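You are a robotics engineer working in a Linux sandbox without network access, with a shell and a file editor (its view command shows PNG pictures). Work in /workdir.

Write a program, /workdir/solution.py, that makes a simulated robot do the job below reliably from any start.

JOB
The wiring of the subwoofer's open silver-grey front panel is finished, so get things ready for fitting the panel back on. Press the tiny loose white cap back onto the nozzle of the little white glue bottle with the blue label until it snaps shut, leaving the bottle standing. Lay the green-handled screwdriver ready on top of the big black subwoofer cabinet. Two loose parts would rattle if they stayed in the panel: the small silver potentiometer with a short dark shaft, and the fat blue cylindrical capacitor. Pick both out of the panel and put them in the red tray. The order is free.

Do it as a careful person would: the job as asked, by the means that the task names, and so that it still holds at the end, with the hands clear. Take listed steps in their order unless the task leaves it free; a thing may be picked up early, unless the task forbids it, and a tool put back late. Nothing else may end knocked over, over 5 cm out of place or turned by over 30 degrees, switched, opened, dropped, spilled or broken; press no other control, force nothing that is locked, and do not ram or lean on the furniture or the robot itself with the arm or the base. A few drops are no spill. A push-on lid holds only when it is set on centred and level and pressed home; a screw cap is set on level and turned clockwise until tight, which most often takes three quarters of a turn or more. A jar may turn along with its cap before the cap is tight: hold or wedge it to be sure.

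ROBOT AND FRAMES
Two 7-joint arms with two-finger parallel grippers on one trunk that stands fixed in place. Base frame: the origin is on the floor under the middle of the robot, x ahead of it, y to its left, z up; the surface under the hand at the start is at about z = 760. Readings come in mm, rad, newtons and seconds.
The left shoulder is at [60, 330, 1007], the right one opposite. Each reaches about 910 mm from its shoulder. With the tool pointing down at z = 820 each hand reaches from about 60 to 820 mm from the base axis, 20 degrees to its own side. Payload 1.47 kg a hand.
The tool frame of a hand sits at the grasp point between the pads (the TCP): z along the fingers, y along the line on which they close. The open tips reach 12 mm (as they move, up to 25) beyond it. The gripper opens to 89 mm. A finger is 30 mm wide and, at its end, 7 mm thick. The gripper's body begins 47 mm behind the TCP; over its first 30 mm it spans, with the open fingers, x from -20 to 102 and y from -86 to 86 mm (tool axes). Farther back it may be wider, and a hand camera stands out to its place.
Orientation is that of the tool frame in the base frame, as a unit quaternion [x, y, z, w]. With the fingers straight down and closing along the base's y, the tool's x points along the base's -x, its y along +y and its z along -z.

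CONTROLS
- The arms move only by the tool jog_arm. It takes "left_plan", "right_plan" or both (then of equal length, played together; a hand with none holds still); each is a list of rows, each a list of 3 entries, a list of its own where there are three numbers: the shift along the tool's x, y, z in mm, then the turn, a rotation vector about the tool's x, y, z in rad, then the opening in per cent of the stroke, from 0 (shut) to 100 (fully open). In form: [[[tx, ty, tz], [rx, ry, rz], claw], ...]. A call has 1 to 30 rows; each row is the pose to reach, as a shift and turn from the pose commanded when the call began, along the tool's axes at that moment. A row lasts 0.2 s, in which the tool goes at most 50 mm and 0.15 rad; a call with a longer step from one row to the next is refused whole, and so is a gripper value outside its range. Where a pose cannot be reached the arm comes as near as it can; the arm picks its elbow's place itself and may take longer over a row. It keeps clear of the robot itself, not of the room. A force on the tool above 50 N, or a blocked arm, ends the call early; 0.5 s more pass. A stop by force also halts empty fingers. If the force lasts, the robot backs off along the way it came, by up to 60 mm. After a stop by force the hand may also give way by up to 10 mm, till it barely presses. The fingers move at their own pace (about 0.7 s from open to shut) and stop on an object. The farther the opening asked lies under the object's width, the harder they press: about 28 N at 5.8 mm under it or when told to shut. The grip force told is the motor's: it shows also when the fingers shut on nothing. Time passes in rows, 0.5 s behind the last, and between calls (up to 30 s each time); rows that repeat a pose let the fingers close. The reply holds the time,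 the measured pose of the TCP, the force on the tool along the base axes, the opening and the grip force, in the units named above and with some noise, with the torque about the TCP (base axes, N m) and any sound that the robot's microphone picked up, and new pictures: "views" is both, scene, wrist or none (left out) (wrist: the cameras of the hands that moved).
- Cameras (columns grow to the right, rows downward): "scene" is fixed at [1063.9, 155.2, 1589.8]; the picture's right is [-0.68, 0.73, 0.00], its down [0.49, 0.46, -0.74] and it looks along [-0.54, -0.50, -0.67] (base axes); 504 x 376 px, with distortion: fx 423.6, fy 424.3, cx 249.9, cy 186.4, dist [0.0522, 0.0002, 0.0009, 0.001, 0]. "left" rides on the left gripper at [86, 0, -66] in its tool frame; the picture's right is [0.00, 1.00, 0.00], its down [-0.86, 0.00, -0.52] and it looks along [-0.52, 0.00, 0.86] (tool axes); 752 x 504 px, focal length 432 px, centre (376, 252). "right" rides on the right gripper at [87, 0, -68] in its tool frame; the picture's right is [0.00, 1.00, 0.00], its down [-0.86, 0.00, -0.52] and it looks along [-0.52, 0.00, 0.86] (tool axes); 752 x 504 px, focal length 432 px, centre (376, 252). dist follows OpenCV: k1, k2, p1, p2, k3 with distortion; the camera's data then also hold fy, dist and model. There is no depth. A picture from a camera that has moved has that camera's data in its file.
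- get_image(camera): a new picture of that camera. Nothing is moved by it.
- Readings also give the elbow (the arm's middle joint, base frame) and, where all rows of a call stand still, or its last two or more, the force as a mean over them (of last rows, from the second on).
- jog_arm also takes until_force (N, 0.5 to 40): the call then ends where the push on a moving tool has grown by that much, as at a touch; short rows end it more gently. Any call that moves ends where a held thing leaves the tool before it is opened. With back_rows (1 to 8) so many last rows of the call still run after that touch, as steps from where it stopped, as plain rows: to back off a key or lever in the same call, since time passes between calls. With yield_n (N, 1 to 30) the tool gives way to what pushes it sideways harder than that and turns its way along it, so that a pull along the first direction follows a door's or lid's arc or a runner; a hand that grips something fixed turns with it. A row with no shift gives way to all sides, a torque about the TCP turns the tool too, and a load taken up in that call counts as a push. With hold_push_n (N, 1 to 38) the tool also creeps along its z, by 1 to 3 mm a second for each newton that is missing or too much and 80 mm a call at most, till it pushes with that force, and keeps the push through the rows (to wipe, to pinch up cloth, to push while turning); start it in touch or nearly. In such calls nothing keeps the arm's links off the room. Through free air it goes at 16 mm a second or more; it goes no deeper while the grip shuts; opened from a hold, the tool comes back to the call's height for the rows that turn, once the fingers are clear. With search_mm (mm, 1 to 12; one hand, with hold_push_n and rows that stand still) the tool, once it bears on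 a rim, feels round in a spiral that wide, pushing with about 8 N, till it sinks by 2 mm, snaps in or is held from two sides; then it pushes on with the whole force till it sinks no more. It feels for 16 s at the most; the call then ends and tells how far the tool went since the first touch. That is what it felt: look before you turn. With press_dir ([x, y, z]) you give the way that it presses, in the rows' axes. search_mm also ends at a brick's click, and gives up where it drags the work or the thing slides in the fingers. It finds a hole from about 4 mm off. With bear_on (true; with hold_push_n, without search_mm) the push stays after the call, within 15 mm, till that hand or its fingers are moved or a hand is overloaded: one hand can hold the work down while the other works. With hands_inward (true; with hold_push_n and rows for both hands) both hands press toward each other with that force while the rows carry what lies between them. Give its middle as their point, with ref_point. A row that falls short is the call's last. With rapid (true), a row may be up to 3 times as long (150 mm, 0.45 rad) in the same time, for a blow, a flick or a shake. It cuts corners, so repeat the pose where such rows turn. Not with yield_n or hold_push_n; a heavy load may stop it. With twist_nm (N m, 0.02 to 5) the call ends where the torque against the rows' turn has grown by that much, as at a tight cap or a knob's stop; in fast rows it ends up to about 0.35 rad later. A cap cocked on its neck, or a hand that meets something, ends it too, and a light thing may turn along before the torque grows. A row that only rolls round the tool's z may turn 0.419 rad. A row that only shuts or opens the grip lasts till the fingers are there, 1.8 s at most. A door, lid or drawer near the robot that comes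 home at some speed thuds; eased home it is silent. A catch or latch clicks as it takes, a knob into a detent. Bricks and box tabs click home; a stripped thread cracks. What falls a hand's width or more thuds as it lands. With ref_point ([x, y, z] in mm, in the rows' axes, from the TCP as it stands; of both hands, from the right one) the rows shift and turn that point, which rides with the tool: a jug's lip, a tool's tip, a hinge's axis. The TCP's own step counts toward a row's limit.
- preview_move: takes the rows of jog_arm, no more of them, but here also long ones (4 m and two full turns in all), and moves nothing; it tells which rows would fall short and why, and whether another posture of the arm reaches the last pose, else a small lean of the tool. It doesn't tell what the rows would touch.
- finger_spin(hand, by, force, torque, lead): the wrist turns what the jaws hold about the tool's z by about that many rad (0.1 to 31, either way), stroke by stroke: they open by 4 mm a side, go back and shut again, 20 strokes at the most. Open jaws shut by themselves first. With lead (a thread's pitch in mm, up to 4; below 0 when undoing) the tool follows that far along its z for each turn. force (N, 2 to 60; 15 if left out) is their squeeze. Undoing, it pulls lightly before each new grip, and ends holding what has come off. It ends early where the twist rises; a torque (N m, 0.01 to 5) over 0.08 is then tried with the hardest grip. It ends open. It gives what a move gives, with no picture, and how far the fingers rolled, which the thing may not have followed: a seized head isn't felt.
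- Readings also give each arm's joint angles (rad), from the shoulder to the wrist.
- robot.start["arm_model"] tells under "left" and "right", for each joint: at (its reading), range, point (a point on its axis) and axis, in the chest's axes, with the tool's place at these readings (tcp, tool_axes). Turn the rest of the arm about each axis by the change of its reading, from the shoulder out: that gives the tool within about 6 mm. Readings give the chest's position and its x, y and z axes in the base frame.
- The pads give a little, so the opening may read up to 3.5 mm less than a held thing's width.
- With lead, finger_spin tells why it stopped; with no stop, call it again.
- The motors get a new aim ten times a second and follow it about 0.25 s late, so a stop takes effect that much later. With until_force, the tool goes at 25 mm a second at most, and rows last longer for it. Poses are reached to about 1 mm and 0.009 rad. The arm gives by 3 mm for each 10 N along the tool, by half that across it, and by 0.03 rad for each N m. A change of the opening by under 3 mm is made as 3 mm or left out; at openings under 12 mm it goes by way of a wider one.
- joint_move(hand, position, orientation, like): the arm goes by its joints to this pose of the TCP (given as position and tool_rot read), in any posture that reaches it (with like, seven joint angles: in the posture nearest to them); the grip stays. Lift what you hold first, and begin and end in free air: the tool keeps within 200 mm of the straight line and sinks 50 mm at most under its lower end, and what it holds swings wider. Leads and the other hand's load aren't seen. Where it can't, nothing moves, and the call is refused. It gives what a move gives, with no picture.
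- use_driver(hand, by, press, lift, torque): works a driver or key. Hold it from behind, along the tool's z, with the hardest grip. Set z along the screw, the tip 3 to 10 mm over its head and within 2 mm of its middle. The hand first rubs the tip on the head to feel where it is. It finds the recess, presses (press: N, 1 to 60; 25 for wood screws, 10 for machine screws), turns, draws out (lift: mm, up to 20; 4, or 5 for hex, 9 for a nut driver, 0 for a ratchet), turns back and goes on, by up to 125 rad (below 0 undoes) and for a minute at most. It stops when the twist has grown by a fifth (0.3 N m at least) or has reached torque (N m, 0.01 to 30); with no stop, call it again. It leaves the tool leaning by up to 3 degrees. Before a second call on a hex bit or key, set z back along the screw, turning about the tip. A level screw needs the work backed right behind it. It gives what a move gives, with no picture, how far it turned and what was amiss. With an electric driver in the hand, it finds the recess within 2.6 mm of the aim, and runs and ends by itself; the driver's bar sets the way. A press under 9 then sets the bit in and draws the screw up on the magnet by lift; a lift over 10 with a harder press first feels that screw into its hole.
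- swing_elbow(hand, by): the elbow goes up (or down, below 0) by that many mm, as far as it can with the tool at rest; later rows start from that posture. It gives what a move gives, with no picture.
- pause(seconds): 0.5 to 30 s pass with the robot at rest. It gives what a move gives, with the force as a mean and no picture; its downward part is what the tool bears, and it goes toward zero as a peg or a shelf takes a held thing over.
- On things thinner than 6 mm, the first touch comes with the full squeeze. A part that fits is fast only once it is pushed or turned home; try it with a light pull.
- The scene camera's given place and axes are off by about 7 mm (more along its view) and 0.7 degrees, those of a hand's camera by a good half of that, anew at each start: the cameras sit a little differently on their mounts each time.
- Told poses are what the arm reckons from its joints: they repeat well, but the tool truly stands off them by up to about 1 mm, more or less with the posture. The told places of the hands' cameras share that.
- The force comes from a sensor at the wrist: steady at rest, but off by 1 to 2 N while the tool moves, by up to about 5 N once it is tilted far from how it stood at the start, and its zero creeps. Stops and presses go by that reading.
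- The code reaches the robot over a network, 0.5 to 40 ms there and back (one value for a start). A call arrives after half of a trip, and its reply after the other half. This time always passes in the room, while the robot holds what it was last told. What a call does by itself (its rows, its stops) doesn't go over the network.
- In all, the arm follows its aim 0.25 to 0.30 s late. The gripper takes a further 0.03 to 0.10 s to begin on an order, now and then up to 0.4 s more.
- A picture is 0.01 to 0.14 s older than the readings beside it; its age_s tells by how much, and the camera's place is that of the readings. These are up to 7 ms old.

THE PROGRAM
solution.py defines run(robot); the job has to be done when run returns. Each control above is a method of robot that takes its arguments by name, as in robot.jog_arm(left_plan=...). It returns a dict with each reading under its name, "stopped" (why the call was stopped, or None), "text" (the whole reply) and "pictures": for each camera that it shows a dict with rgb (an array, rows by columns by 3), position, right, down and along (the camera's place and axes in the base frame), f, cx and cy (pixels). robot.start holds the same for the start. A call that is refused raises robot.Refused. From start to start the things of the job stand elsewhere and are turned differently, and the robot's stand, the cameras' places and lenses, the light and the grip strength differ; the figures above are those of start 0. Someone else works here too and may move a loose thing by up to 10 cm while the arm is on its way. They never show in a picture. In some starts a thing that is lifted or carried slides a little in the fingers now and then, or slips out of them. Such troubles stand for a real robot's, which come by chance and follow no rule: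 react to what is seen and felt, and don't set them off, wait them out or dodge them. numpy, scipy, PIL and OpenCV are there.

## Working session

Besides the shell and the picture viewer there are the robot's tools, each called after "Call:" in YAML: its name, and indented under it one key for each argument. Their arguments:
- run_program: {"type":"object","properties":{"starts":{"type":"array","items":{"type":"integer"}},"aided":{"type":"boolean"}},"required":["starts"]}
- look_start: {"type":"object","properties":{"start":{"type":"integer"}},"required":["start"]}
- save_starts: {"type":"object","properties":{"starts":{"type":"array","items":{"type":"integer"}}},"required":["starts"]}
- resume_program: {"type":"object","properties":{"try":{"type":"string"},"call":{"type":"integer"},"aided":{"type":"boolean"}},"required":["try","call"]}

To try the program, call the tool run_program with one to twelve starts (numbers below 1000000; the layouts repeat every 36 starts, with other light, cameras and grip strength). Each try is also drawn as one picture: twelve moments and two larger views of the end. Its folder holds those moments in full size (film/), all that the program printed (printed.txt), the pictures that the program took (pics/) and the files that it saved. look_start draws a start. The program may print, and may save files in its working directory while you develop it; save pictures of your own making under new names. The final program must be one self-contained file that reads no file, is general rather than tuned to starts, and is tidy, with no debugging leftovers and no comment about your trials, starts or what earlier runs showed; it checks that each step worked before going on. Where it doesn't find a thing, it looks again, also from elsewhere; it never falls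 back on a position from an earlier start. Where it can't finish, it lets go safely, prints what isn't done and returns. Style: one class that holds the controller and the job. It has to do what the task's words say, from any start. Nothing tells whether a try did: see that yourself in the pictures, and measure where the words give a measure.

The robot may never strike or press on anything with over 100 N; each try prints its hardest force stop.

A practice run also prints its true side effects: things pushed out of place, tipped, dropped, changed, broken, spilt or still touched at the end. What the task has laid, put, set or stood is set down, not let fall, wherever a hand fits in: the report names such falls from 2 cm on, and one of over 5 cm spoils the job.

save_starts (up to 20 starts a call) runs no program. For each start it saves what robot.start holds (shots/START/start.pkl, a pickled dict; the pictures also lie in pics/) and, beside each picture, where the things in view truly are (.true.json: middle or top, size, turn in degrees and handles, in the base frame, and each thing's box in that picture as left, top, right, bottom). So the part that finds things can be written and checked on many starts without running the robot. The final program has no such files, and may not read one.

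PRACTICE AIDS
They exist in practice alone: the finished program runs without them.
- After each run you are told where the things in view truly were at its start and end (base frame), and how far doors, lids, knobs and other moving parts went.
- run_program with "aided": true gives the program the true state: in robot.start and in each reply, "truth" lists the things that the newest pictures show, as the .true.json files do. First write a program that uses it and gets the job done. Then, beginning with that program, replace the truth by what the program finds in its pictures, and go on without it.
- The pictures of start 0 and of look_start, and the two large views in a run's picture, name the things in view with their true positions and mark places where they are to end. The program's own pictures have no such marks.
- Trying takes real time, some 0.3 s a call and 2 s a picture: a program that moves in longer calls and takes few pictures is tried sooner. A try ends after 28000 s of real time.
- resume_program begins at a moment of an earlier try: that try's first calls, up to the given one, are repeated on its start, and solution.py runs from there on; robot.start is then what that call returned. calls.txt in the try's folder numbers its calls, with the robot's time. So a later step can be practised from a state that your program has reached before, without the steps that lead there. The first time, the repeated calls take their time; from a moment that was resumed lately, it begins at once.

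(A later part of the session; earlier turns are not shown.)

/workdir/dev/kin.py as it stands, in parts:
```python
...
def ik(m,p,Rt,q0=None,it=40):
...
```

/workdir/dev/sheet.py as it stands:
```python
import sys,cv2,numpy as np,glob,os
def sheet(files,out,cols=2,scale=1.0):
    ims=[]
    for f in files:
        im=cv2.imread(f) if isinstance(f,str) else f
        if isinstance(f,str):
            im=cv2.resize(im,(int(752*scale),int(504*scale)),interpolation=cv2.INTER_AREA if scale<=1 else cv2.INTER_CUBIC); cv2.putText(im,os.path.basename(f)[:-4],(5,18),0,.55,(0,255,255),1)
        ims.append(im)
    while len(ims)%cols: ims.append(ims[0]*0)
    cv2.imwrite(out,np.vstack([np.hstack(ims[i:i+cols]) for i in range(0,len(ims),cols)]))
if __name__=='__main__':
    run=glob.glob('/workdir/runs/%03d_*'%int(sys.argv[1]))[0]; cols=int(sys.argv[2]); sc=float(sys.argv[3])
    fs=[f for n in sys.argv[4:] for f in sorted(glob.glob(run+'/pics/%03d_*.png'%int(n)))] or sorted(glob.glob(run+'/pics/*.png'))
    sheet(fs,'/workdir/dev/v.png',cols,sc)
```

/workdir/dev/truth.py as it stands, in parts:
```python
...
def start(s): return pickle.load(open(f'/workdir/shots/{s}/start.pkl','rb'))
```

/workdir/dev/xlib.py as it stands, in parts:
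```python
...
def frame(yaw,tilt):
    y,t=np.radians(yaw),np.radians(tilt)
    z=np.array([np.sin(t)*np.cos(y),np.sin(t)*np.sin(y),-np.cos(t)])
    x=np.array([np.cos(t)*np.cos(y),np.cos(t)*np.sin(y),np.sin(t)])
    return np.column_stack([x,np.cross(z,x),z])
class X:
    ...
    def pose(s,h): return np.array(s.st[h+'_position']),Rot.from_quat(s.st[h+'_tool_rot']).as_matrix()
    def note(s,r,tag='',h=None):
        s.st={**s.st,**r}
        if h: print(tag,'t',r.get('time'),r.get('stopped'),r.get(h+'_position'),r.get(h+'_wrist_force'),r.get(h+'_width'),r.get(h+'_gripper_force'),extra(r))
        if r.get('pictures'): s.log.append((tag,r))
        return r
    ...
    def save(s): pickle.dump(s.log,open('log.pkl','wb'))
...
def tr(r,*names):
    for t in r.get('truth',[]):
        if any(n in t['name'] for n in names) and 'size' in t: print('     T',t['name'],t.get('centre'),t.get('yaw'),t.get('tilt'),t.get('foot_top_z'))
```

Call:
run_program:
  starts: [0]
  aided: true

```text
start 0: the program ran to its end; ended at 136 s after 73 calls; force stops 0; side effects: none; picture: runs/004_start0/film.png
truly, at the start (base frame, mm): instant glue bottle middle [559.0, -505.0, 811.0], turned 118.0 degrees; green screwdriver middle [500.0, -495.0, 774.0], turned -90.0 degrees; subwoofer cabinet middle [823.0, -276.0, 880.0], turned -78.0 degrees; loose potentiometer middle [556.0, -276.0, 783.0], turned -90.0 degrees; red scrap tray top [520.0, 20.0, 763.0], turned -90.0 degrees; blue capacitor middle [544.0, -357.0, 784.0], turned 0.0 degrees; glue cap middle [460.0, -470.0, 766.0], turned -90.0 degrees; red test probe middle [443.0, -531.0, 766.0], turned 90.0 degrees; black test probe middle [458.0, -536.0, 766.0], turned 90.0 degrees; red solder spool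 middle [542.0, -78.0, 800.0], turned 110.0 degrees; lilac signal wire middle [577.0, -366.0, 796.0]; lilac signal wire middle [582.0, -367.0, 796.0]; lilac signal wire middle [586.0, -368.0, 797.0]; red scrap tray middle [520.0, 20.0, 772.0], turned -90.0 degrees; lilac wire middle [597.0, -334.0, 792.0]
truly, at the end (base frame, mm): instant glue bottle middle [561.0, -507.0, 811.0], turned 118.0 degrees; green screwdriver middle [856.0, -270.0, 1004.0], turned 12.0 degrees; subwoofer cabinet middle [823.0, -276.0, 880.0], turned -78.0 degrees; loose potentiometer middle [519.0, 48.0, 776.0], turned -89.0 degrees; red scrap tray top [520.0, 20.0, 763.0], turned -90.0 degrees; blue capacitor middle [517.0, 14.0, 775.0], turned 90.0 degrees; red scrap tray middle [520.0, 20.0, 772.0], turned -90.0 degrees; red solder spool middle [542.0, -78.0, 800.0], turned 110.0 degrees; satellite speaker middle [740.0, 3.0, 836.0], turned 107.0 degrees; black key fob middle [631.0, 190.0, 764.0], turned -125.0 degrees; speaker mains cord middle [597.0, -129.0, 716.0]; white speaker wire middle [773.0, -45.0, 776.0]; speaker switch middle [407.0, -64.0, 626.0], turned to -11.0 degrees (shut -11.0, open 11.0); ribbon cable wire middle [657.0, -269.0, 831.0]; ribbon cable wire middle [659.0, -271.0, 831.0]; ribbon cable wire middle [660.0, -273.0, 832.0]
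truly, parts that move: mode key slides from 0 (shut) to 2 (open) mm: -0 at the start, -0 to -0 on the way, -0 at the end; next key slides from 0 (shut) to 2 (open) mm: -0 at the start, -0 to -0 on the way, -0 at the end; speaker switch turns from -11 (shut) to 11 (open) degrees: -11 at the start, -11 to -11 on the way, -11 at the end
8.6] [-0.1, 0.1, 0.1] 26.3 0.1 {}
close t 103.1 None [558.7, -276.3, 798.6] [0.2, 0.1, 0.1] 15.5 28.0 {}
     T loose potentiometer [556.0, -276.0, 783.0] -91.0 5 [770.0, 796.0]
lift t 104.9 None [556.4, -275.2, 919.1] [0.0, 0.2, -0.2] 15.5 27.5 {}
     T loose potentiometer [554.0, -275.0, 904.0] -91.0 4 [891.0, 917.0]
carry t 107.7 None [518.9, 45.0, 919.3] [0.1, -0.2, 0.0] 15.5 27.4 {}
     T loose potentiometer [516.0, 45.0, 904.0] -91.0 5 [891.0, 917.0]
lower t 109.0 None [520.0, 44.1, 809.7] [-0.3, -0.2, -0.3] 15.5 28.0 {}
lower t 111.9 stopped in row 12 (right hand): the force on the tool changed by as much as was asked; the commanded pose now lies on the row's line, as far along as the tool got [520.7, 44.5, 791.3] [-0.2, 0.4, 0.6] 15.5 28.0 {'stopped in row 12 (right hand)': "the force on the tool changed by as much as was asked; the commanded pose now lies on the row's line, as far along as the tool got"}
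open t 113.2 None [519.9, 44.6, 791.3] [0.0, 0.0, 0.2] 25.9 0.0 {}
     T loose potentiometer [519.0, 44.0, 776.0] -90.0 0 [764.0, 788.0]
up t 114.6 None [520.2, 44.7, 920.6] [-0.2, -0.2, 0.2] 25.9 0.1 {}
capac t 117.8 None [544.7, -359.8, 919.1] [-0.6, -0.3, -0.3] 31.8 0.1 {}
capac t 119.2 None [544.2, -357.7, 839.9] [0.0, -0.2, -0.1] 31.8 0.1 {}
down t 122.4 None [544.4, -359.2, 803.0] [0.1, -0.1, 0.0] 31.8 0.0 {}
close t 123.8 None [544.3, -359.1, 802.9] [0.2, -0.1, 0.2] 20.7 27.9 {}
     T blue capacitor [545.0, -356.0, 785.0] -2.0 90 [772.0, 797.0]
lift t 125.3 None [544.0, -359.3, 920.9] [-0.2, 0.1, -0.1] 20.7 28.2 {}
     T blue capacitor [544.0, -356.0, 902.0] -1.0 90 [890.0, 915.0]
carry t 128.5 None [522.5, 14.4, 918.8] [0.4, 0.3, 0.2] 20.7 27.7 {}
lower t 129.8 None [519.7, 15.6, 815.1] [0.1, 0.0, -0.1] 20.7 28.0 {}
lower t 133.0 stopped in row 13 (right hand): the force on the tool changed by as much as was asked; the commanded pose now lies on the row's line, as far along as the tool got [520.1, 15.1, 792.5] [0.2, 0.4, 0.3] 20.7 28.0 {'stopped in row 13 (right hand)': "the force on the tool changed by as much as was asked; the commanded pose now lies on the row's line, as far along as the tool got"}
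open t 134.3 None [520.0, 15.0, 792.5] [0.2, -0.1, -0.1] 29.6 0.0 {}
     T blue capacitor [517.0, 14.0, 775.0] 90.0 90 [761.0, 788.0]
up t 136.5 None [519.5, 20.3, 920.5] [-0.2, -0.1, 0.1] 29.6 0.1 {}
     T loose potentiometer [519.0, 48.0, 776.0] -89.0 0 [764.0, 788.0]
     T blue capacitor [517.0, 14.0, 775.0] 90.0 90 [761.0, 788.0]
```

```bash
cd /workdir/runs; cat $(ls -d * | tail -1)/printed.txt | grep -v '^left\|^chest' | cut -c1-260
```

```text
turn t 3.2 None [450.1, -449.5, 1149.9] [0.1, -0.1, 0.1] 88.8 0.1 {}
over t 7.0 None [600.4, -180.4, 830.9] [-0.1, 0.2, 0.1] 17.8 0.1 {}
low t 8.9 None [599.9, -178.2, 792.7] [-0.2, 0.1, 0.2] 17.8 0.0 {}
touch t 11.3 stopped in row 10 (right hand): the force on the tool changed by as much as was asked; the commanded pose now lies on the row's line, as far along as the tool got [600.2, -180.2, 785.0] [-0.1, 0.0, 0.3] 17.8 0.0 {'stopped in row 10 (right hand)': 
time: 11.3
right_position: [600.2, -180.2, 785.0]
right_tool_rot: [-0.707, 0.707, 0.0, 0.001]
right_wrist_force: [-0.1, 0.0, 0.3]
right_ft_torque: [-0.01, -0.02, 0.0]
right_width: 17.8
right_gripper_force: 0.0
right_joint angles: [-0.377, 0.695, 0.742, 1.829, -0.609, 0.857, 2.232]
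right_elbow: [274.8, -377.1, 1206.9]
right joints allow a turn about the tool's z of: [1.396, -5.585]
stopped in row 10 (right hand): the force on the tool changed by as much as was asked; the commanded pose now lies on the row's line, as far along as the tool got
pause t 12.8 None [600.1, -180.1, 785.0] [-0.1, 0.1, 0.1] 17.8 0.1 {}
[0.0, 0.04, 0.2]
up t 14.0 None [599.8, -180.7, 899.1] [0.3, -0.6, -0.5] 17.8 0.0 {}
up t 16.1 None [460.3, -399.4, 901.9] [-0.1, 0.4, -0.3] 17.8 0.0 {}
up t 17.1 None [460.9, -460.7, 899.8] [-0.2, 0.3, 0.0] 17.8 0.0 {}
hover t 18.6 None [459.7, -460.5, 815.3] [0.0, 0.2, 0.0] 17.8 0.0 {}
down t 21.6 None [459.9, -461.2, 787.6] [-0.1, -0.1, 0.2] 17.8 0.0 {}
close t 23.0 None [459.9, -460.7, 787.6] [0.0, 0.1, -0.2] 9.6 28.3 {}
     T instant glue bottle [559.0, -505.0, 811.0] 118.0 0 [760.0, 861.0]
     T glue cap [460.0, -470.0, 767.0] -90.0 1 [760.0, 773.0]
     T red test probe [443.0, -531.0, 766.0] 90.0 9 [756.0, 776.0]
     T black test probe [458.0, -536.0, 766.0] 90.0 4 [757.0, 776.0]
lift t 24.8 None [460.0, -460.9, 910.0] [0.1, -0.1, 0.3] 9.6 27.5 {}
     T instant glue bottle [559.0, -505.0, 811.0] 118.0 0 [760.0, 861.0]
     T glue cap [460.0, -470.0, 889.0] -90.0 0 [882.0, 896.0]
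above t 26.3 None [559.6, -497.0, 910.1] [0.0, -0.1, 0.1] 9.6 27.7 {}
     T instant glue bottle [559.0, -505.0, 811.0] 118.0 0 [760.0, 861.0]
     T glue cap [559.0, -506.0, 889.0] -90.0 0 [882.0, 896.0]
near t 27.5 None [558.2, -495.5, 891.6] [0.0, 0.0, 0.2] 9.6 27.6 {}
     T instant glue bottle [559.0, -505.0, 811.0] 118.0 0 [760.0, 861.0]
     T glue cap [558.0, -504.0, 871.0] -91.0 1 [864.0, 877.0]
touch t 30.8 stopped in row 14 (right hand): the force on the tool changed by as much as was asked; the commanded pose now lies on the row's line, as far along as the tool got [559.2, -495.8, 880.1] [0.3, 0.0, 0.8] 9.6 28.1 {'stopped in row 14 (right hand)': "
     T instant glue bottle [559.0, -505.0, 811.0] 118.0 0 [760.0, 861.0]
     T glue cap [559.0, -505.0, 859.0] -90.0 1 [853.0, 866.0]
press t 32.0 None [559.3, -495.8, 880.1] [0.3, 0.1, 2.6] 9.6 27.7 {}
press t 33.1 None [559.5, -495.9, 880.0] [-0.5, 0.2, 4.3] 9.6 28.2 {}
press t 34.3 None [559.5, -496.2, 880.0] [-0.4, 0.9, 5.9] 9.6 27.7 {}
     T instant glue bottle [559.0, -505.0, 811.0] 118.0 0 [760.0, 861.0]
     T glue cap [559.0, -505.0, 859.0] -90.0 1 [853.0, 866.0]
press t 35.4 None [559.7, -496.0, 880.0] [-0.6, -0.1, 7.1] 9.6 27.6 {}
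press t 36.6 None [559.6, -496.2, 879.9] [-1.0, 0.6, 8.8] 9.6 27.9 {}
press t 37.8 None [560.3, -495.8, 880.0] [-1.6, 0.6, 10.5] 9.6 28.2 {}
     T instant glue bottle [560.0, -505.0, 811.0] 118.0 1 [760.0, 861.0]
     T glue cap [560.0, -505.0, 859.0] -90.0 1 [853.0, 866.0]
press t 38.9 None [560.8, -495.9, 879.9] [-1.6, 1.0, 12.1] 9.6 28.1 {}
press t 40.1 None [561.0, -495.9, 880.1] [-1.4, 0.7, 13.5] 9.6 28.1 {}
press t 41.2 None [560.8, -496.0, 879.3] [-1.8, 1.0, 14.0] 9.6 28.3 {'heard': 'snap'}
     T instant glue bottle [560.0, -505.0, 811.0] 118.0 1 [760.0, 861.0]
     T glue cap [561.0, -505.0, 858.0] -90.0 1 [852.0, 865.0]
press t 42.4 None [561.2, -496.4, 879.3] [-2.0, 1.3, 15.4] 9.6 28.4 {}
press t 43.6 None [561.1, -496.4, 879.0] [-2.4, 1.6, 16.9] 9.6 28.0 {}
press t 44.7 None [561.8, -496.1, 879.0] [-2.5, 1.5, 18.6] 9.6 28.2 {}
     T instant glue bottle [561.0, -506.0, 811.0] 118.0 1 [760.0, 862.0]
     T glue cap [562.0, -505.0, 858.0] -90.0 1 [852.0, 865.0]
press t 45.9 None [562.2, -496.4, 879.0] [-2.6, 1.9, 20.1] 9.6 27.6 {}
press t 47.1 None [562.2, -496.3, 879.0] [-2.9, 1.6, 21.4] 9.6 27.8 {}
press t 48.2 None [562.5, -496.4, 878.9] [-3.0, 1.5, 23.1] 9.6 27.8 {}
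     T instant glue bottle [562.0, -506.0, 811.0] 118.0 1 [760.0, 862.0]
     T glue cap [563.0, -506.0, 858.0] -90.0 1 [852.0, 865.0]
press t 49.4 None [563.2, -496.6, 878.9] [-3.3, 1.7, 24.4] 9.6 28.2 {}
ease t 50.6 None [561.2, -496.8, 878.6] [-0.7, 0.8, 13.1] 9.6 27.7 {}
     T instant glue bottle [561.0, -506.0, 811.0] 118.0 0 [760.0, 861.0]
     T glue cap [561.0, -506.0, 858.0] -90.0 0 [851.0, 865.0]
open t 52.4 None [558.5, -495.5, 871.3] [-0.3, 0.0, -0.1] 26.6 0.1 {}
     T instant glue bottle [561.0, -507.0, 811.0] 118.0 0 [760.0, 861.0]
     T glue cap [561.0, -507.0, 858.0] -90.0 0 [852.0, 865.0]
above t 53.5 None [559.5, -496.4, 910.2] [-0.4, 0.1, -0.1] 26.6 0.1 {}
     T instant glue bottle [561.0, -507.0, 811.0] 118.0 0 [760.0, 861.0]
     T glue cap [561.0, -507.0, 858.0] -90.0 0 [852.0, 865.0]
bottle4 t 55.7 None [559.3, -505.4, 904.9] [0.4, 0.1, 0.3] 88.8 0.1 {}
     T instant glue bottle [561.0, -507.0, 811.0] 118.0 0 [760.0, 861.0]
     T glue cap [561.0, -507.0, 858.0] -90.0 0 [852.0, 865.0]
sd t 57.1 None [499.3, -452.6, 929.4] [0.2, -0.2, 0.1] 44.0 0.1 {}
sd t 58.6 None [501.0, -450.4, 825.5] [-0.1, 0.2, 0.4] 44.0 0.0 {}
down t 61.4 None [499.8, -452.9, 787.9] [0.2, -0.2, 0.1] 44.0 0.0 {}
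close t 62.7 None [499.9, -451.1, 788.3] [-0.1, -0.2, 0.1] 23.7 27.7 {}
     T green screwdriver [500.0, -495.0, 774.0] -90.0 0 [760.0, 788.0]
lift t 65.3 None [500.5, -452.5, 1079.7] [0.3, -0.1, -0.7] 23.7 27.7 {}
     T green screwdriver [500.0, -496.0, 1065.0] -90.0 0 [1051.0, 1079.0]
lower t 68.0 None [499.7, -453.5, 800.7] [0.2, 0.0, -0.4] 23.7 27.9 {}
lower t 70.3 stopped in row 9 (right hand): the force on the tool changed by as much as was asked; the commanded pose now lies on the row's line, as far along as the tool got [499.9, -452.3, 788.6] [-0.1, 0.3, 0.6] 23.7 27.7 {'stopped in row 9 (right hand)': "
open t 72.5 None [499.1, -451.8, 788.6] [-0.2, 0.2, 0.1] 44.8 0.0 {}
     T green screwdriver [507.0, -496.0, 772.0] -90.0 30 [754.0, 790.0]
up t 73.4 None [500.5, -439.7, 849.4] [0.2, -0.4, 0.4] 44.8 0.1 {}
up t 75.6 None [500.4, -446.1, 850.2] [-0.1, -0.1, 0.1] 44.8 0.1 {}
down t 79.2 None [499.7, -445.7, 790.6] [-0.4, 0.0, -0.1] 44.8 0.2 {}
close t 80.5 None [500.0, -445.7, 790.7] [-0.1, -0.1, 0.0] 27.8 27.8 {}
     T green screwdriver [500.0, -497.0, 772.0] -90.0 30 [754.0, 790.0]
lift t 83.1 None [499.2, -446.0, 1099.7] [-0.4, 0.1, -0.3] 27.8 27.9 {}
     T green screwdriver [499.0, -498.0, 1081.0] -90.0 30 [1063.0, 1099.0]
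carry t 86.8 None [805.8, -280.0, 1100.4] [-0.1, -0.4, -0.4] 27.8 27.9 {}
     T green screwdriver [856.0, -269.0, 1082.0] 12.0 30 [1063.0, 1100.0]
lower t 88.1 None [805.6, -280.3, 1044.7] [-0.3, -0.2, -0.2] 27.8 27.8 {}
lower t 91.3 stopped in row 14 (right hand): the force on the tool changed by as much as was asked; the commanded pose now lies on the row's line, as far along as the tool got [806.4, -279.3, 1023.5] [0.6, -0.1, 1.0] 27.8 27.9 {'stopped in row 14 (right hand)'
     T green screwdriver [857.0, -269.0, 1005.0] 12.0 30 [987.0, 1023.0]
open t 92.7 None [805.5, -280.0, 1023.2] [-0.4, -0.2, 0.5] 40.3 0.1 {}
     T green screwdriver [856.0, -270.0, 1004.0] 12.0 30 [985.0, 1023.0]
up t 94.2 None [790.2, -279.7, 1120.4] [-0.4, -0.4, 0.3] 40.3 0.1 {}
     T green screwdriver [856.0, -270.0, 1004.0] 12.0 30 [985.0, 1023.0]
back t 96.0 None [556.0, -276.7, 1119.2] [-0.4, 0.1, 0.2] 26.3 0.0 {}
pot t 98.6 None [555.0, -274.6, 835.0] [0.1, 0.3, 0.0] 26.3 0.0 {}
down t 101.8 None [558.7, -276.3, 798.6] [-0.1, 0.1, 0.1] 26.3 0.1 {}
close t 103.1 None [558.7, -276.3, 798.6] [0.2, 0.1, 0.1] 15.5 28.0 {}
     T loose potentiometer [556.0, -276.0, 783.0] -91.0 5 [770.0, 796.0]
lift t 104.9 None [556.4, -275.2, 919.1] [0.0, 0.2, -0.2] 15.5 27.5 {}
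     T loose potentiometer [554.0, -275.0, 904.0] -91.0 4 [891.0, 917.0]
carry t 107.7 None [518.9, 45.0, 919.3] [0.1, -0.2, 0.0] 15.5 27.4 {}
     T loose potentiometer [516.0, 45.0, 904.0] -91.0 5 [891.0, 917.0]
lower t 109.0 None [520.0, 44.1, 809.7] [-0.3, -0.2, -0.3] 15.5 28.0 {}
lower t 111.9 stopped in row 12 (right hand): the force on the tool changed by as much as was asked; the commanded pose now lies on the row's line, as far along as the tool got [520.7, 44.5, 791.3] [-0.2, 0.4, 0.6] 15.5 28.0 {'stopped in row 12 (right hand)': 
open t 113.2 None [519.9, 44.6, 791.3] [0.0, 0.0, 0.2] 25.9 0.0 {}
     T loose potentiometer [519.0, 44.0, 776.0] -90.0 0 [764.0, 788.0]
up t 114.6 None [520.2, 44.7, 920.6] [-0.2, -0.2, 0.2] 25.9 0.1 {}
capac t 117.8 None [544.7, -359.8, 919.1] [-0.6, -0.3, -0.3] 31.8 0.1 {}
capac t 119.2 None [544.2, -357.7, 839.9] [0.0, -0.2, -0.1] 31.8 0.1 {}
down t 122.4 None [544.4, -359.2, 803.0] [0.1, -0.1, 0.0] 31.8 0.0 {}
close t 123.8 None [544.3, -359.1, 802.9] [0.2, -0.1, 0.2] 20.7 27.9 {}
     T blue capacitor [545.0, -356.0, 785.0] -2.0 90 [772.0, 797.0]
lift t 125.3 None [544.0, -359.3, 920.9] [-0.2, 0.1, -0.1] 20.7 28.2 {}
     T blue capacitor [544.0, -356.0, 902.0] -1.0 90 [890.0, 915.0]
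carry t 128.5 None [522.5, 14.4, 918.8] [0.4, 0.3, 0.2] 20.7 27.7 {}
lower t 129.8 None [519.7, 15.6, 815.1] [0.1, 0.0, -0.1] 20.7 28.0 {}
lower t 133.0 stopped in row 13 (right hand): the force on the tool changed by as much as was asked; the commanded pose now lies on the row's line, as far along as the tool got [520.1, 15.1, 792.5] [0.2, 0.4, 0.3] 20.7 28.0 {'stopped in row 13 (right hand)': "
open t 134.3 None [520.0, 15.0, 792.5] [0.2, -0.1, -0.1] 29.6 0.0 {}
     T blue capacitor [517.0, 14.0, 775.0] 90.0 90 [761.0, 788.0]
up t 136.5 None [519.5, 20.3, 920.5] [-0.2, -0.1, 0.1] 29.6 0.1 {}
     T loose potentiometer [519.0, 48.0, 776.0] -89.0 0 [764.0, 788.0]
     T blue capacitor [517.0, 14.0, 775.0] 90.0 90 [761.0, 788.0]
```

```bash
cd /workdir/dev; ls ../runs/004_start0/pics/*.png | xargs -n1 basename | tr '\n' ' '; python3 - <<'E'
import pickle,cv2,numpy as np
from sheet import sheet
log=pickle.load(open('../runs/004_start0/log.pkl','rb'))
print([(i,t) for i,(t,r) in enumerate(log)])
def im(i): 
    a=log[i][1]['pictures']['right']['rgb'][...,::-1].copy(); return a
def crop(i):
    a=cv2.resize(im(i)[200:400,260:460],None,fx=2.5,fy=2.5,interpolation=cv2.INTER_CUBIC); cv2.putText(a,log[i][0],(5,18),0,.6,(0,255,255),1); return a
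sheet([crop(i) for i in (0,1,3,4,5,6,13,14,15)],'v.png',3)
sheet([cv2.resize(im(i),None,fx=.7,fy=.7,interpolation=cv2.INTER_AREA) for i in (20,22,26,27,29,33,35,36,37)],'v1.png',3)
print(log[9][1]['text'][-200:])
E
```

```text
000_left.png 000_right.png 000_scene.png 011_right.png 013_right.png 014_right.png 015_right.png 017_right.png 018_right.png 019_right.png 023_right.png 027_right.png 030_right.png 034_right.png 037_right.png 040_right.png 041_right.png 042_right.png 044_right.png 046_right.png 049_right.png 050_right.png 055_right.png 057_right.png 060_right.png 061_right.png 063_right.png 065_right.png 067_right.png 068_right.png 070_right.png 073_right.png 074_right.png 076_right.png 080_right.png 084_right.png 085_right.png 086_right.png 087_right.png 093_right.png 094_right.png [(0, 'hover'), (1, 'down'), (2, 'close'), (3, 'lift'), (4, 'above'), (5, 'near'), (6, 'touch'), (7, 'press'), (8, 'press'), (9, 'press'), (10, 'press'), (11, 'press'), (12, 'ease'), (13, 'open'), (14, 'above'), (15, 'bottle4'), (16, 'sd'), (17, 'close'), (18, 'lift'), (19, 'open'), (20, 'up'), (21, 'close'), (22, 'lift'), (23, 'carry'), (24, 'lower'), (25, 'open'), (26, 'up'), (27, 'pot'), (28, 'close'), (29, 'lift'), (30, 'carry'), (31, 'open'), (32, 'capac'), (33, 'down'), (34, 'close'), (35, 'lift'), (36, 'open'), (37, 'up')]
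, 1266.1]
right joints allow a turn about the tool's z of: [1.745, -5.061]
chest position: [-0.3, 0.4, 1007.2]
chest axes: [[1.0, 0.0, 0.0003], [0.0, 1.0, -0.0003], [-0.0003, 0.0003, 1.0]]
heard: snap
```

View /workdir/dev/v.png

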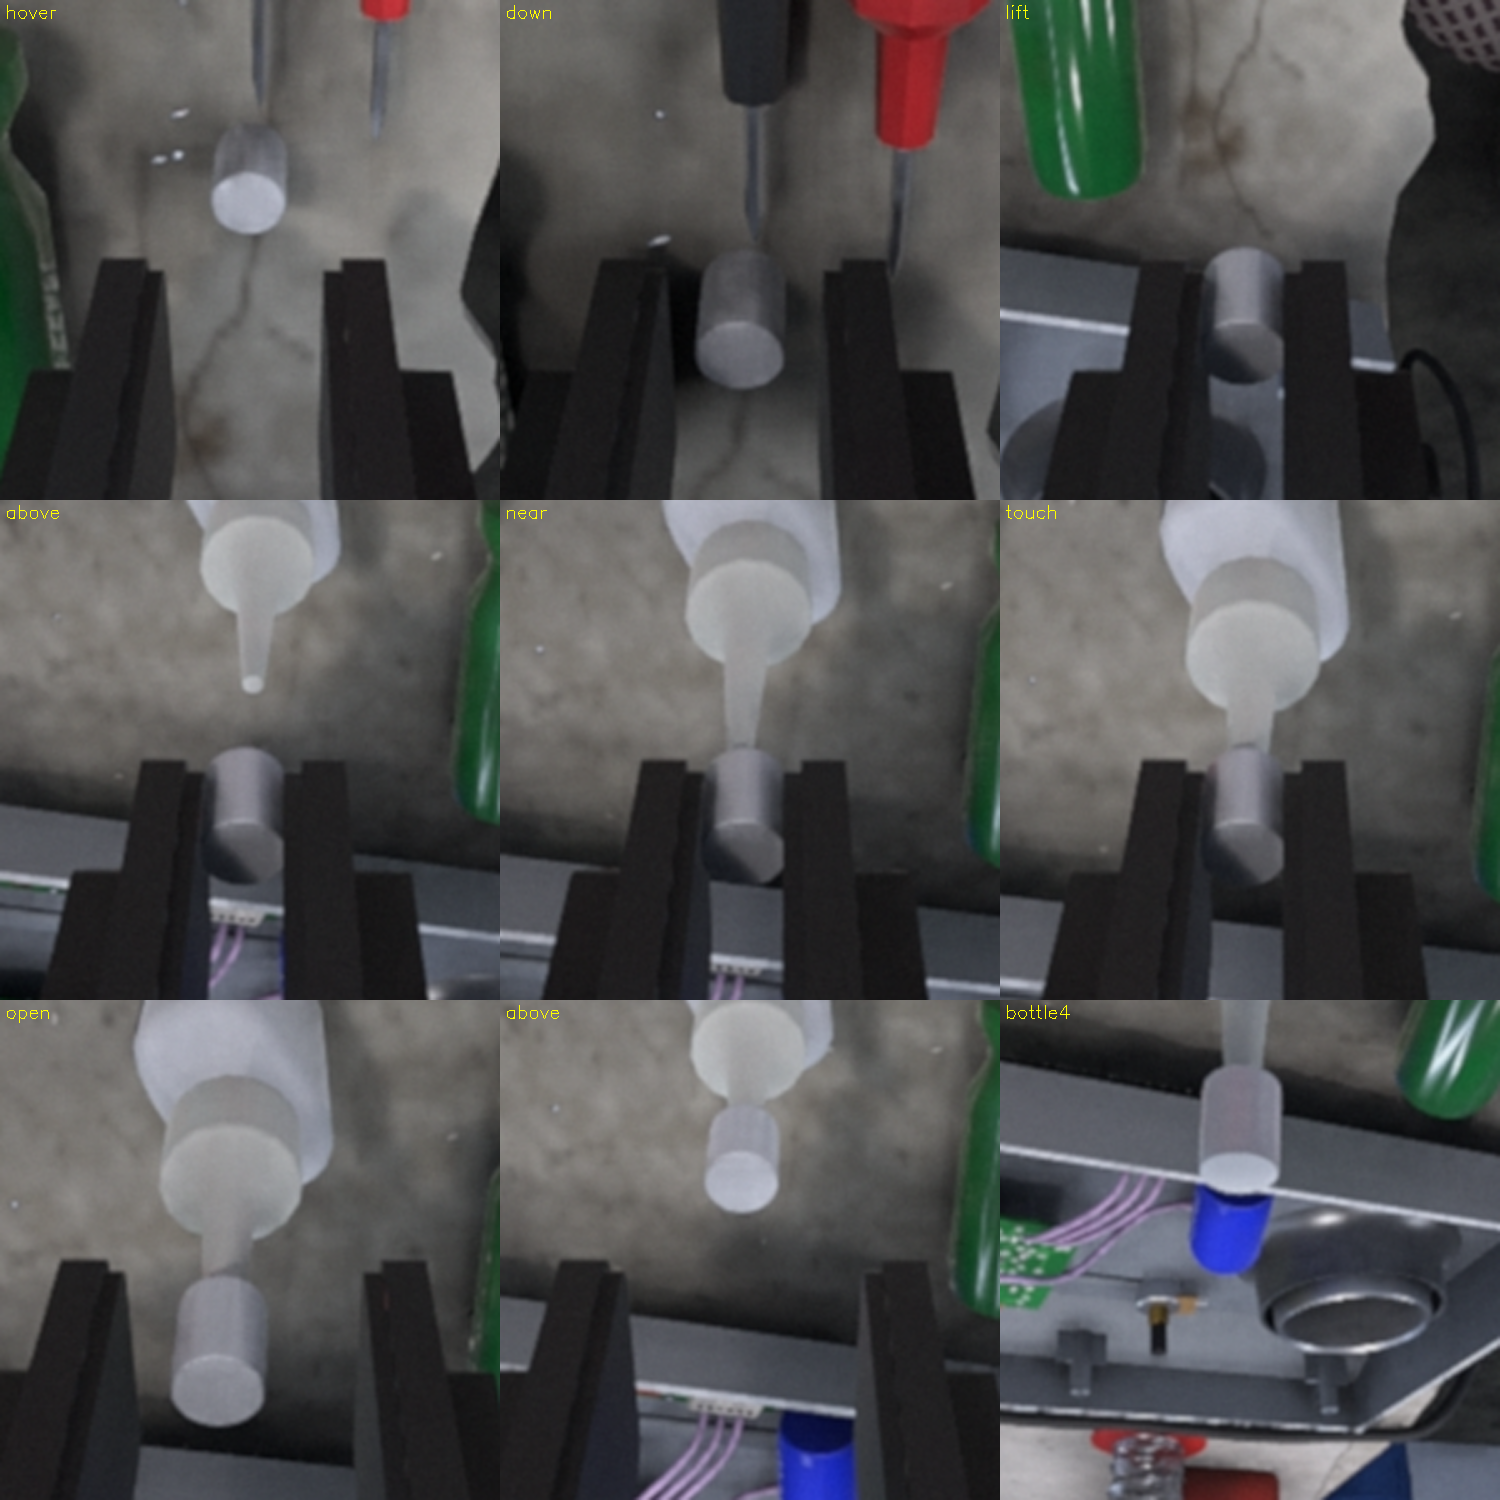

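View /workdir/dev/v1.png

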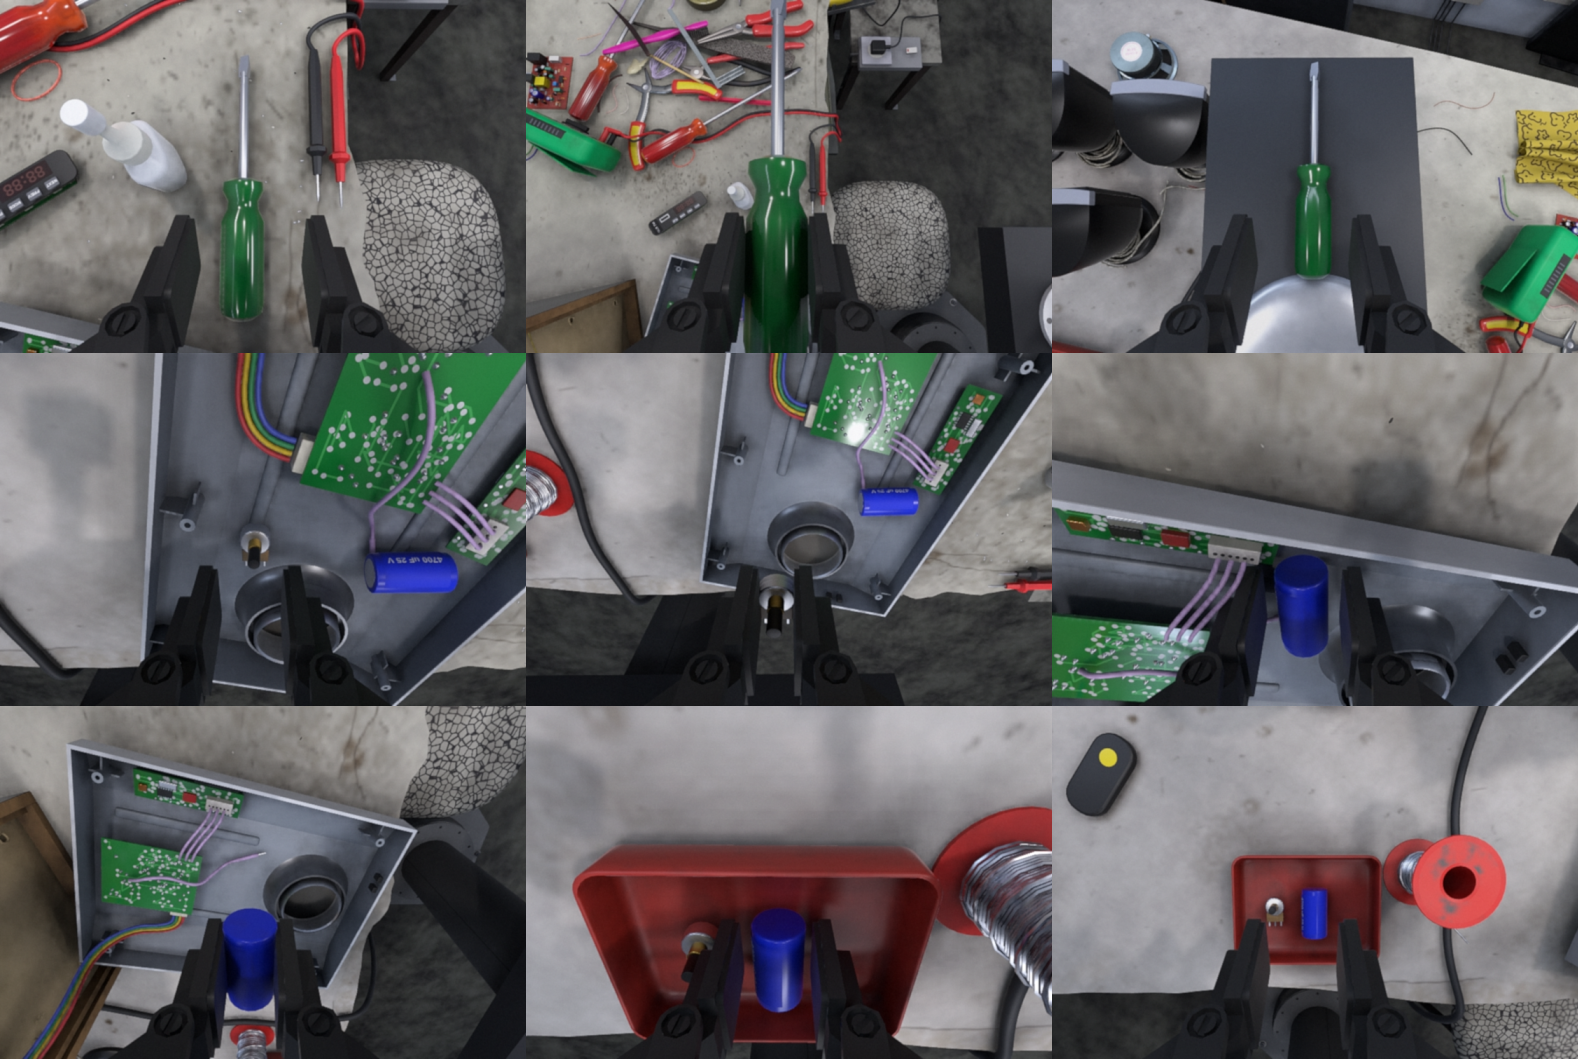

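```bash
cd /workdir/dev; cat > e3.py <<'E'
def run(robot):
    x=X(robot)
    T={t['name']:t for t in robot.start['truth']}
    sd=T['green screwdriver']; a=np.radians(sd['yaw']); u=np.array([np.cos(a),np.sin(a),0]); v=np.array([-u[1],u[0],0])
    cap=sd['centre']-25*u-40*v; cap[2]=766.7
    noz=np.array(T['instant glue bottle']['centre']); noz[2]=861
    h='left' if cap[1]>-200 else 'right'; m=robot.start['arm_model'][h]
    R,g=(frame(-25,36),np.array([-10,0,21.])) if h=='left' else (frame(-90,0),np.array([9,0,21.]))
    Z=np.array([0,0,1.])
    try:
        if h=='left': x.go('right',[300,-400,1200],tag='park')
        p=cap-R@g+300*Z; q,e=ik(m,p-[0,0,1007],R); print(q,e)
        r=x.note(robot.joint_move(hand=h,position=list(p),orientation=list(Rot.from_matrix(R).as_quat()),like=list(q[0])),'jm',h); print(r[h+'_joint angles'])
        x.note(robot.pause(seconds=.5),'p',h)
        def go(p,**k): 
            k.setdefault('hold',3); r=x.go(h,p-R@g,R,**k); pp,RR=x.pose(h); print('      err',(pp+RR@g-p).round(2)); return r
        r=go(cap+30*Z,tag='hover',claw=19,views='wrist'); tr(r,'glue','probe')
        go(cap,tag='down',step=3,until_force=4,views='wrist')
        r=go(cap,tag='close',claw=0,views='wrist'); tr(r,'glue','probe')
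        go(cap+130*Z,tag='lift')
        r=go(noz+25*Z,tag='above',views='wrist'); tr(r,'glue')
        if h=='right':
          for d in [(1.5,0),(-1.5,0),(0,1.5),(0,-1.5),(2.5,0),(-2.5,0),(0,2.5),(0,-2.5),(3.3,0),(-3.3,0),(0,3.3),(0,-3.3),(4.2,0),(-4.2,0)]:
            o=np.r_[d,0]; go(noz+o+10*Z,tag='near'); go(noz+o+10*Z,tag='near')
            r=go(noz+o-6*Z,tag='touch %s'%(d,),step=1,until_force=2,views='wrist'); tr(r,'glue')
            go(noz+o+10*Z,tag='near')
        go(noz+10*Z,tag='near'); go(noz+10*Z,tag='near',views='wrist')
        r=go(noz-6*Z,tag='touch',step=1,until_force=2,views='wrist'); tr(r,'glue')
        pp,RR=x.pose(h); c0=pp+RR@g; tot=np.zeros(3)
        for i in range(30):
            pp,RR=x.pose(h); e=c0-(pp+RR@g); print('     ',e.round(2),tot.round(1),Rot.from_matrix(RR@R.T).as_rotvec().round(3)); d=np.array([e[0],e[1],-2.]); tot+=d
            r=x.note(robot.jog_arm(**{h+'_plan':[[list(R.T@d),[0,0,0],0]]*3},views='wrist' if i%3==2 else 'none'),'press',h)
            if i%3==2: tr(r,'glue')
            if r[h+'_wrist_force'][2]>38: break
        r=x.note(robot.jog_arm(**{h+'_plan':[[list(-R.T@tot*min(1,i/6)),[0,0,0],0] for i in range(1,9)]},views='wrist'),'ease',h); tr(r,'glue')
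        r=x.go(h,x.pose(h)[0],R,tag='open',claw=30,views='wrist',hold=3); tr(r,'glue')
        r=go(noz+35*Z,tag='above',views='wrist'); tr(r,'glue')
    finally: x.save()
E
cat xlib.py kin.py e3.py > ../solution.py
```

```text
(no output)
```

Call:
run_program:
  starts: [0,17]
  aided: true

```text
start 0: the program ran to its end; ended at 143 s after 99 calls; force stops 0; side effects: none; picture: runs/005_start0/film.png
truly, at the start (base frame, mm): instant glue bottle middle [559.0, -505.0, 811.0], turned 118.0 degrees; green screwdriver middle [500.0, -495.0, 774.0], turned -90.0 degrees; subwoofer cabinet middle [823.0, -276.0, 880.0], turned -78.0 degrees; loose potentiometer middle [556.0, -276.0, 783.0], turned -90.0 degrees; red scrap tray top [520.0, 20.0, 763.0], turned -90.0 degrees; blue capacitor middle [544.0, -357.0, 784.0], turned 0.0 degrees; glue cap middle [460.0, -470.0, 766.0], turned -90.0 degrees; red test probe middle [443.0, -531.0, 766.0], turned 90.0 degrees; black test probe middle [458.0, -536.0, 766.0], turned 90.0 degrees; red solder spool middle [542.0, -78.0, 800.0], turned 110.0 degrees; lilac signal wire middle [577.0, -366.0, 796.0]; lilac signal wire middle [582.0, -367.0, 796.0]; lilac signal wire middle [586.0, -368.0, 797.0]; red scrap tray middle [520.0, 20.0, 772.0], turned -90.0 degrees; lilac wire middle [597.0, -334.0, 792.0]
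truly, at the end (base frame, mm): instant glue bottle middle [559.0, -504.0, 811.0], turned 117.0 degrees; green screwdriver middle [500.0, -495.0, 774.0], turned -90.0 degrees; subwoofer cabinet middle [823.0, -276.0, 880.0], turned -78.0 degrees; loose potentiometer middle [556.0, -276.0, 783.0], turned -90.0 degrees; red scrap tray top [520.0, 20.0, 763.0], turned -90.0 degrees; blue capacitor middle [544.0, -357.0, 784.0], turned 0.0 degrees; glue cap middle [559.0, -504.0, 858.0], turned -90.0 degrees; spare player module middle [654.0, -483.0, 769.0], turned -55.0 degrees; lilac signal wire middle [586.0, -368.0, 797.0]; lilac signal wire middle [582.0, -367.0, 796.0]; lilac signal wire middle [577.0, -366.0, 796.0]; black test probe middle [458.0, -536.0, 766.0], turned 90.0 degrees; red test probe middle [443.0, -531.0, 766.0], turned 90.0 degrees; pink rubber band middle [655.0, -568.0, 761.0], turned -142.0 degrees; cross-head screwdriver middle [590.0, -635.0, 776.0], turned -148.0 degrees; red test lead middle [527.0, -616.0, 755.0]
truly, parts that move: mode key slides from 0 (shut) to 2 (open) mm: -0 at the start, -0 to -0 on the way, -0 at the end
-496.2, 864.1] [-2.8, 2.8, 24.4] 9.2 28.0 {}
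     T instant glue bottle [560.0, -504.0, 811.0] 116.0 0 [760.0, 861.0]
     T glue cap [559.0, -504.0, 858.0] -90.0 1 [851.0, 864.0]
      [-0.14  0.07 24.28] [ -5.5   0.5 -42. ] [-0.007 -0.018 -0.   ]
press t 129.0 None [559.2, -496.2, 862.6] [-2.2, 2.5, 24.5] 9.2 28.0 {}
      [-0.24  0.07 25.78] [ -5.6   0.6 -44. ] [-0.007 -0.018 -0.   ]
press t 130.2 None [559.2, -496.7, 860.4] [-1.8, 2.0, 25.0] 9.2 28.1 {}
      [-0.3   0.57 27.98] [ -5.9   0.7 -46. ] [-0.007 -0.021 -0.   ]
press t 131.3 None [559.5, -496.7, 859.2] [-0.6, 1.0, 25.0] 9.2 27.4 {}
     T instant glue bottle [560.0, -505.0, 811.0] 116.0 0 [760.0, 861.0]
     T glue cap [559.0, -505.0, 858.0] -90.0 1 [851.0, 864.0]
      [-0.63  0.6  29.17] [ -6.2   1.2 -48. ] [-0.008 -0.023 -0.   ]
press t 132.5 None [559.4, -496.6, 858.0] [0.9, -0.1, 25.3] 9.2 27.9 {}
      [-0.59  0.5  30.37] [ -6.8   1.8 -50. ] [-0.008 -0.025 -0.   ]
press t 133.7 None [559.2, -496.8, 856.3] [0.7, 0.0, 25.3] 8.9 27.4 {}
      [-0.33  0.7  32.07] [ -7.4   2.3 -52. ] [-0.008 -0.023 -0.   ]
press t 134.8 None [559.3, -496.7, 856.3] [-0.7, -1.1, 28.6] 8.9 27.6 {}
     T instant glue bottle [560.0, -505.0, 811.0] 116.0 0 [760.0, 861.0]
     T glue cap [559.0, -505.0, 858.0] -91.0 1 [851.0, 864.0]
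      [-0.41  0.66 32.04] [ -7.7   3.  -54. ] [-0.011 -0.023 -0.003]
press t 136.0 None [559.3, -496.7, 856.3] [-0.9, -1.4, 31.3] 8.9 27.5 {}
      [-0.5   0.69 32.03] [ -8.1   3.7 -56. ] [-0.013 -0.027 -0.003]
press t 137.2 None [559.3, -496.6, 856.2] [-0.7, -2.2, 33.5] 8.9 28.0 {}
      [-0.53  0.62 32.11] [ -8.6   4.4 -58. ] [-0.014 -0.028 -0.003]
press t 138.3 None [559.3, -496.5, 856.2] [0.1, -2.2, 35.1] 8.9 27.8 {}
     T instant glue bottle [560.0, -504.0, 811.0] 116.0 0 [760.0, 861.0]
     T glue cap [559.0, -504.0, 858.0] -91.0 2 [851.0, 864.0]
ease t 140.5 None [559.4, -496.8, 889.1] [-0.3, -0.1, -0.2] 8.9 28.2 {}
     T instant glue bottle [559.0, -504.0, 843.0] 117.0 1 [792.0, 894.0]
     T glue cap [559.0, -505.0, 891.0] -91.0 1 [884.0, 897.0]
open t 141.9 None [559.2, -496.7, 888.9] [0.1, 0.1, -0.2] 25.9 0.2 {}
     T instant glue bottle [559.0, -504.0, 811.0] 117.0 0 [760.0, 861.0]
     T glue cap [559.0, -504.0, 858.0] -90.0 0 [852.0, 865.0]
above t 143.3 None [559.4, -495.5, 916.6] [0.0, 0.1, 0.0] 25.9 0.1 {}
      err [ 0.4  0.5 -0.4]
     T instant glue bottle [559.0, -504.0, 811.0] 117.0 0 [760.0, 861.0]
     T glue cap [559.0, -504.0, 858.0] -90.0 0 [852.0, 865.0]

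start 17: the program ran to its end; ended at 65 s after 44 calls; force stops 0; side effects: none; picture: runs/005_start17/film.png
truly, at the start (base frame, mm): instant glue bottle middle [838.0, 39.0, 811.0], turned 78.0 degrees; green screwdriver middle [810.0, -32.0, 774.0], turned -45.0 degrees; subwoofer cabinet middle [883.0, 351.0, 880.0], turned -33.0 degrees; loose potentiometer middle [694.0, 163.0, 783.0], turned -45.0 degrees; red scrap tray top [460.0, 346.0, 763.0], turned -45.0 degrees; blue capacitor middle [743.0, 97.0, 784.0], turned 45.0 degrees; red solder spool middle [544.0, 293.0, 800.0], turned 155.0 degrees
truly, at the end (base frame, mm): instant glue bottle middle [845.0, 38.0, 811.0], turned 73.0 degrees; green screwdriver middle [810.0, -32.0, 774.0], turned -45.0 degrees; subwoofer cabinet middle [883.0, 351.0, 880.0], turned -33.0 degrees; loose potentiometer middle [694.0, 163.0, 783.0], turned -45.0 degrees; red scrap tray top [460.0, 346.0, 763.0], turned -45.0 degrees; blue capacitor middle [743.0, 97.0, 784.0], turned 45.0 degrees; glue cap middle [845.0, 38.0, 858.0], turned -51.0 degrees; lilac signal wire middle [781.0, 119.0, 797.0]; lilac signal wire middle [777.0, 116.0, 796.0]; lilac signal wire middle [773.0, 114.0, 796.0]; spare player module middle [910.0, 86.0, 769.0], turned -10.0 degrees; lilac wire middle [764.0, 151.0, 792.0]; silver front panel middle [727.0, 137.0, 785.0], turned -60.0 degrees; black test probe middle [809.0, -90.0, 766.0], turned 135.0 degrees; pink rubber band middle [971.0, 26.0, 761.0], turned -97.0 degrees; red test probe middle [795.0, -98.0, 766.0], turned 135.0 degrees
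[838.0, 39.0, 858.0] -47.0 3 [851.0, 865.0]
      [-0.5   0.06  2.41] [ -8.4   2.1 -42. ] [-0.019 -0.056  0.006]
press t 50.5 None [834.1, 40.6, 879.3] [-0.5, 0.6, 7.8] 9.6 27.8 {'stops so far': 1}
      [-0.96  0.18  2.5 ] [ -8.9   2.2 -44. ] [-0.02  -0.059  0.008]
press t 51.6 None [833.5, 40.8, 879.4] [-0.4, 1.0, 9.4] 9.6 27.6 {'stops so far': 1}
      [-0.45 -0.05  2.38] [ -9.8   2.4 -46. ] [-0.019 -0.063  0.009]
press t 52.8 None [833.4, 40.8, 879.3] [-0.3, 1.0, 10.8] 9.6 27.9 {'stops so far': 1}
     T instant glue bottle [839.0, 39.0, 811.0] 78.0 0 [760.0, 861.0]
     T glue cap [838.0, 39.0, 858.0] -47.0 3 [851.0, 865.0]
      [-0.34 -0.    2.48] [-10.3   2.3 -48. ] [-0.021 -0.062  0.008]
press t 54.0 None [833.7, 40.7, 879.3] [-0.3, 1.2, 12.2] 9.6 27.5 {'stops so far': 1}
      [-0.74  0.12  2.45] [-10.6   2.3 -50. ] [-0.021 -0.067  0.006]
press t 55.1 None [833.6, 40.8, 879.3] [-0.3, 0.6, 13.5] 9.6 27.6 {'stops so far': 1}
      [-0.68  0.08  2.43] [-11.4   2.5 -52. ] [-0.024 -0.069  0.005]
press t 56.2 None [833.7, 40.8, 879.2] [-1.0, 0.9, 15.1] 9.6 28.1 {'stops so far': 1}
     T instant glue bottle [839.0, 39.0, 811.0] 78.0 0 [760.0, 861.0]
     T glue cap [839.0, 39.0, 858.0] -47.0 4 [851.0, 865.0]
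      [-0.83  0.08  2.52] [-12.1   2.5 -54. ] [-0.024 -0.071  0.005]
press t 57.4 None [833.2, 40.8, 879.2] [0.2, 0.9, 16.8] 9.6 28.0 {'stops so far': 1}
      [-0.43  0.07  2.5 ] [-12.9   2.6 -56. ] [-0.024 -0.075  0.008]
press t 58.5 None [833.1, 40.8, 879.2] [0.3, 0.9, 18.2] 9.6 27.8 {'stops so far': 1}
      [-0.41  0.13  2.47] [-13.3   2.7 -58. ] [-0.027 -0.079  0.007]
press t 59.7 None [833.4, 40.8, 879.1] [0.1, 1.1, 19.8] 9.6 27.7 {'stops so far': 1}
     T instant glue bottle [839.0, 39.0, 811.0] 78.0 0 [760.0, 861.0]
     T glue cap [839.0, 39.0, 858.0] -47.0 4 [851.0, 865.0]
ease t 61.8 None [839.1, 39.4, 914.9] [-0.7, 0.5, -0.7] 9.6 27.6 {'stops so far': 1}
     T instant glue bottle [845.0, 37.0, 846.0] 78.0 2 [795.0, 897.0]
     T glue cap [844.0, 38.0, 894.0] -47.0 2 [887.0, 900.0]
open t 63.2 None [839.1, 39.9, 915.0] [-0.7, 0.5, -0.2] 26.8 0.2 {'stops so far': 1}
     T instant glue bottle [845.0, 38.0, 811.0] 73.0 0 [760.0, 861.0]
     T glue cap [845.0, 38.0, 858.0] -51.0 0 [852.0, 865.0]
above t 64.6 None [834.1, 40.2, 918.9] [-0.6, 0.6, -0.2] 26.8 0.0 {'stops so far': 1}
      err [-0.16 -0.5   0.01]
     T instant glue bottle [845.0, 38.0, 811.0] 73.0 0 [760.0, 861.0]
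     T glue cap [845.0, 38.0, 858.0] -51.0 0 [852.0, 865.0]
```

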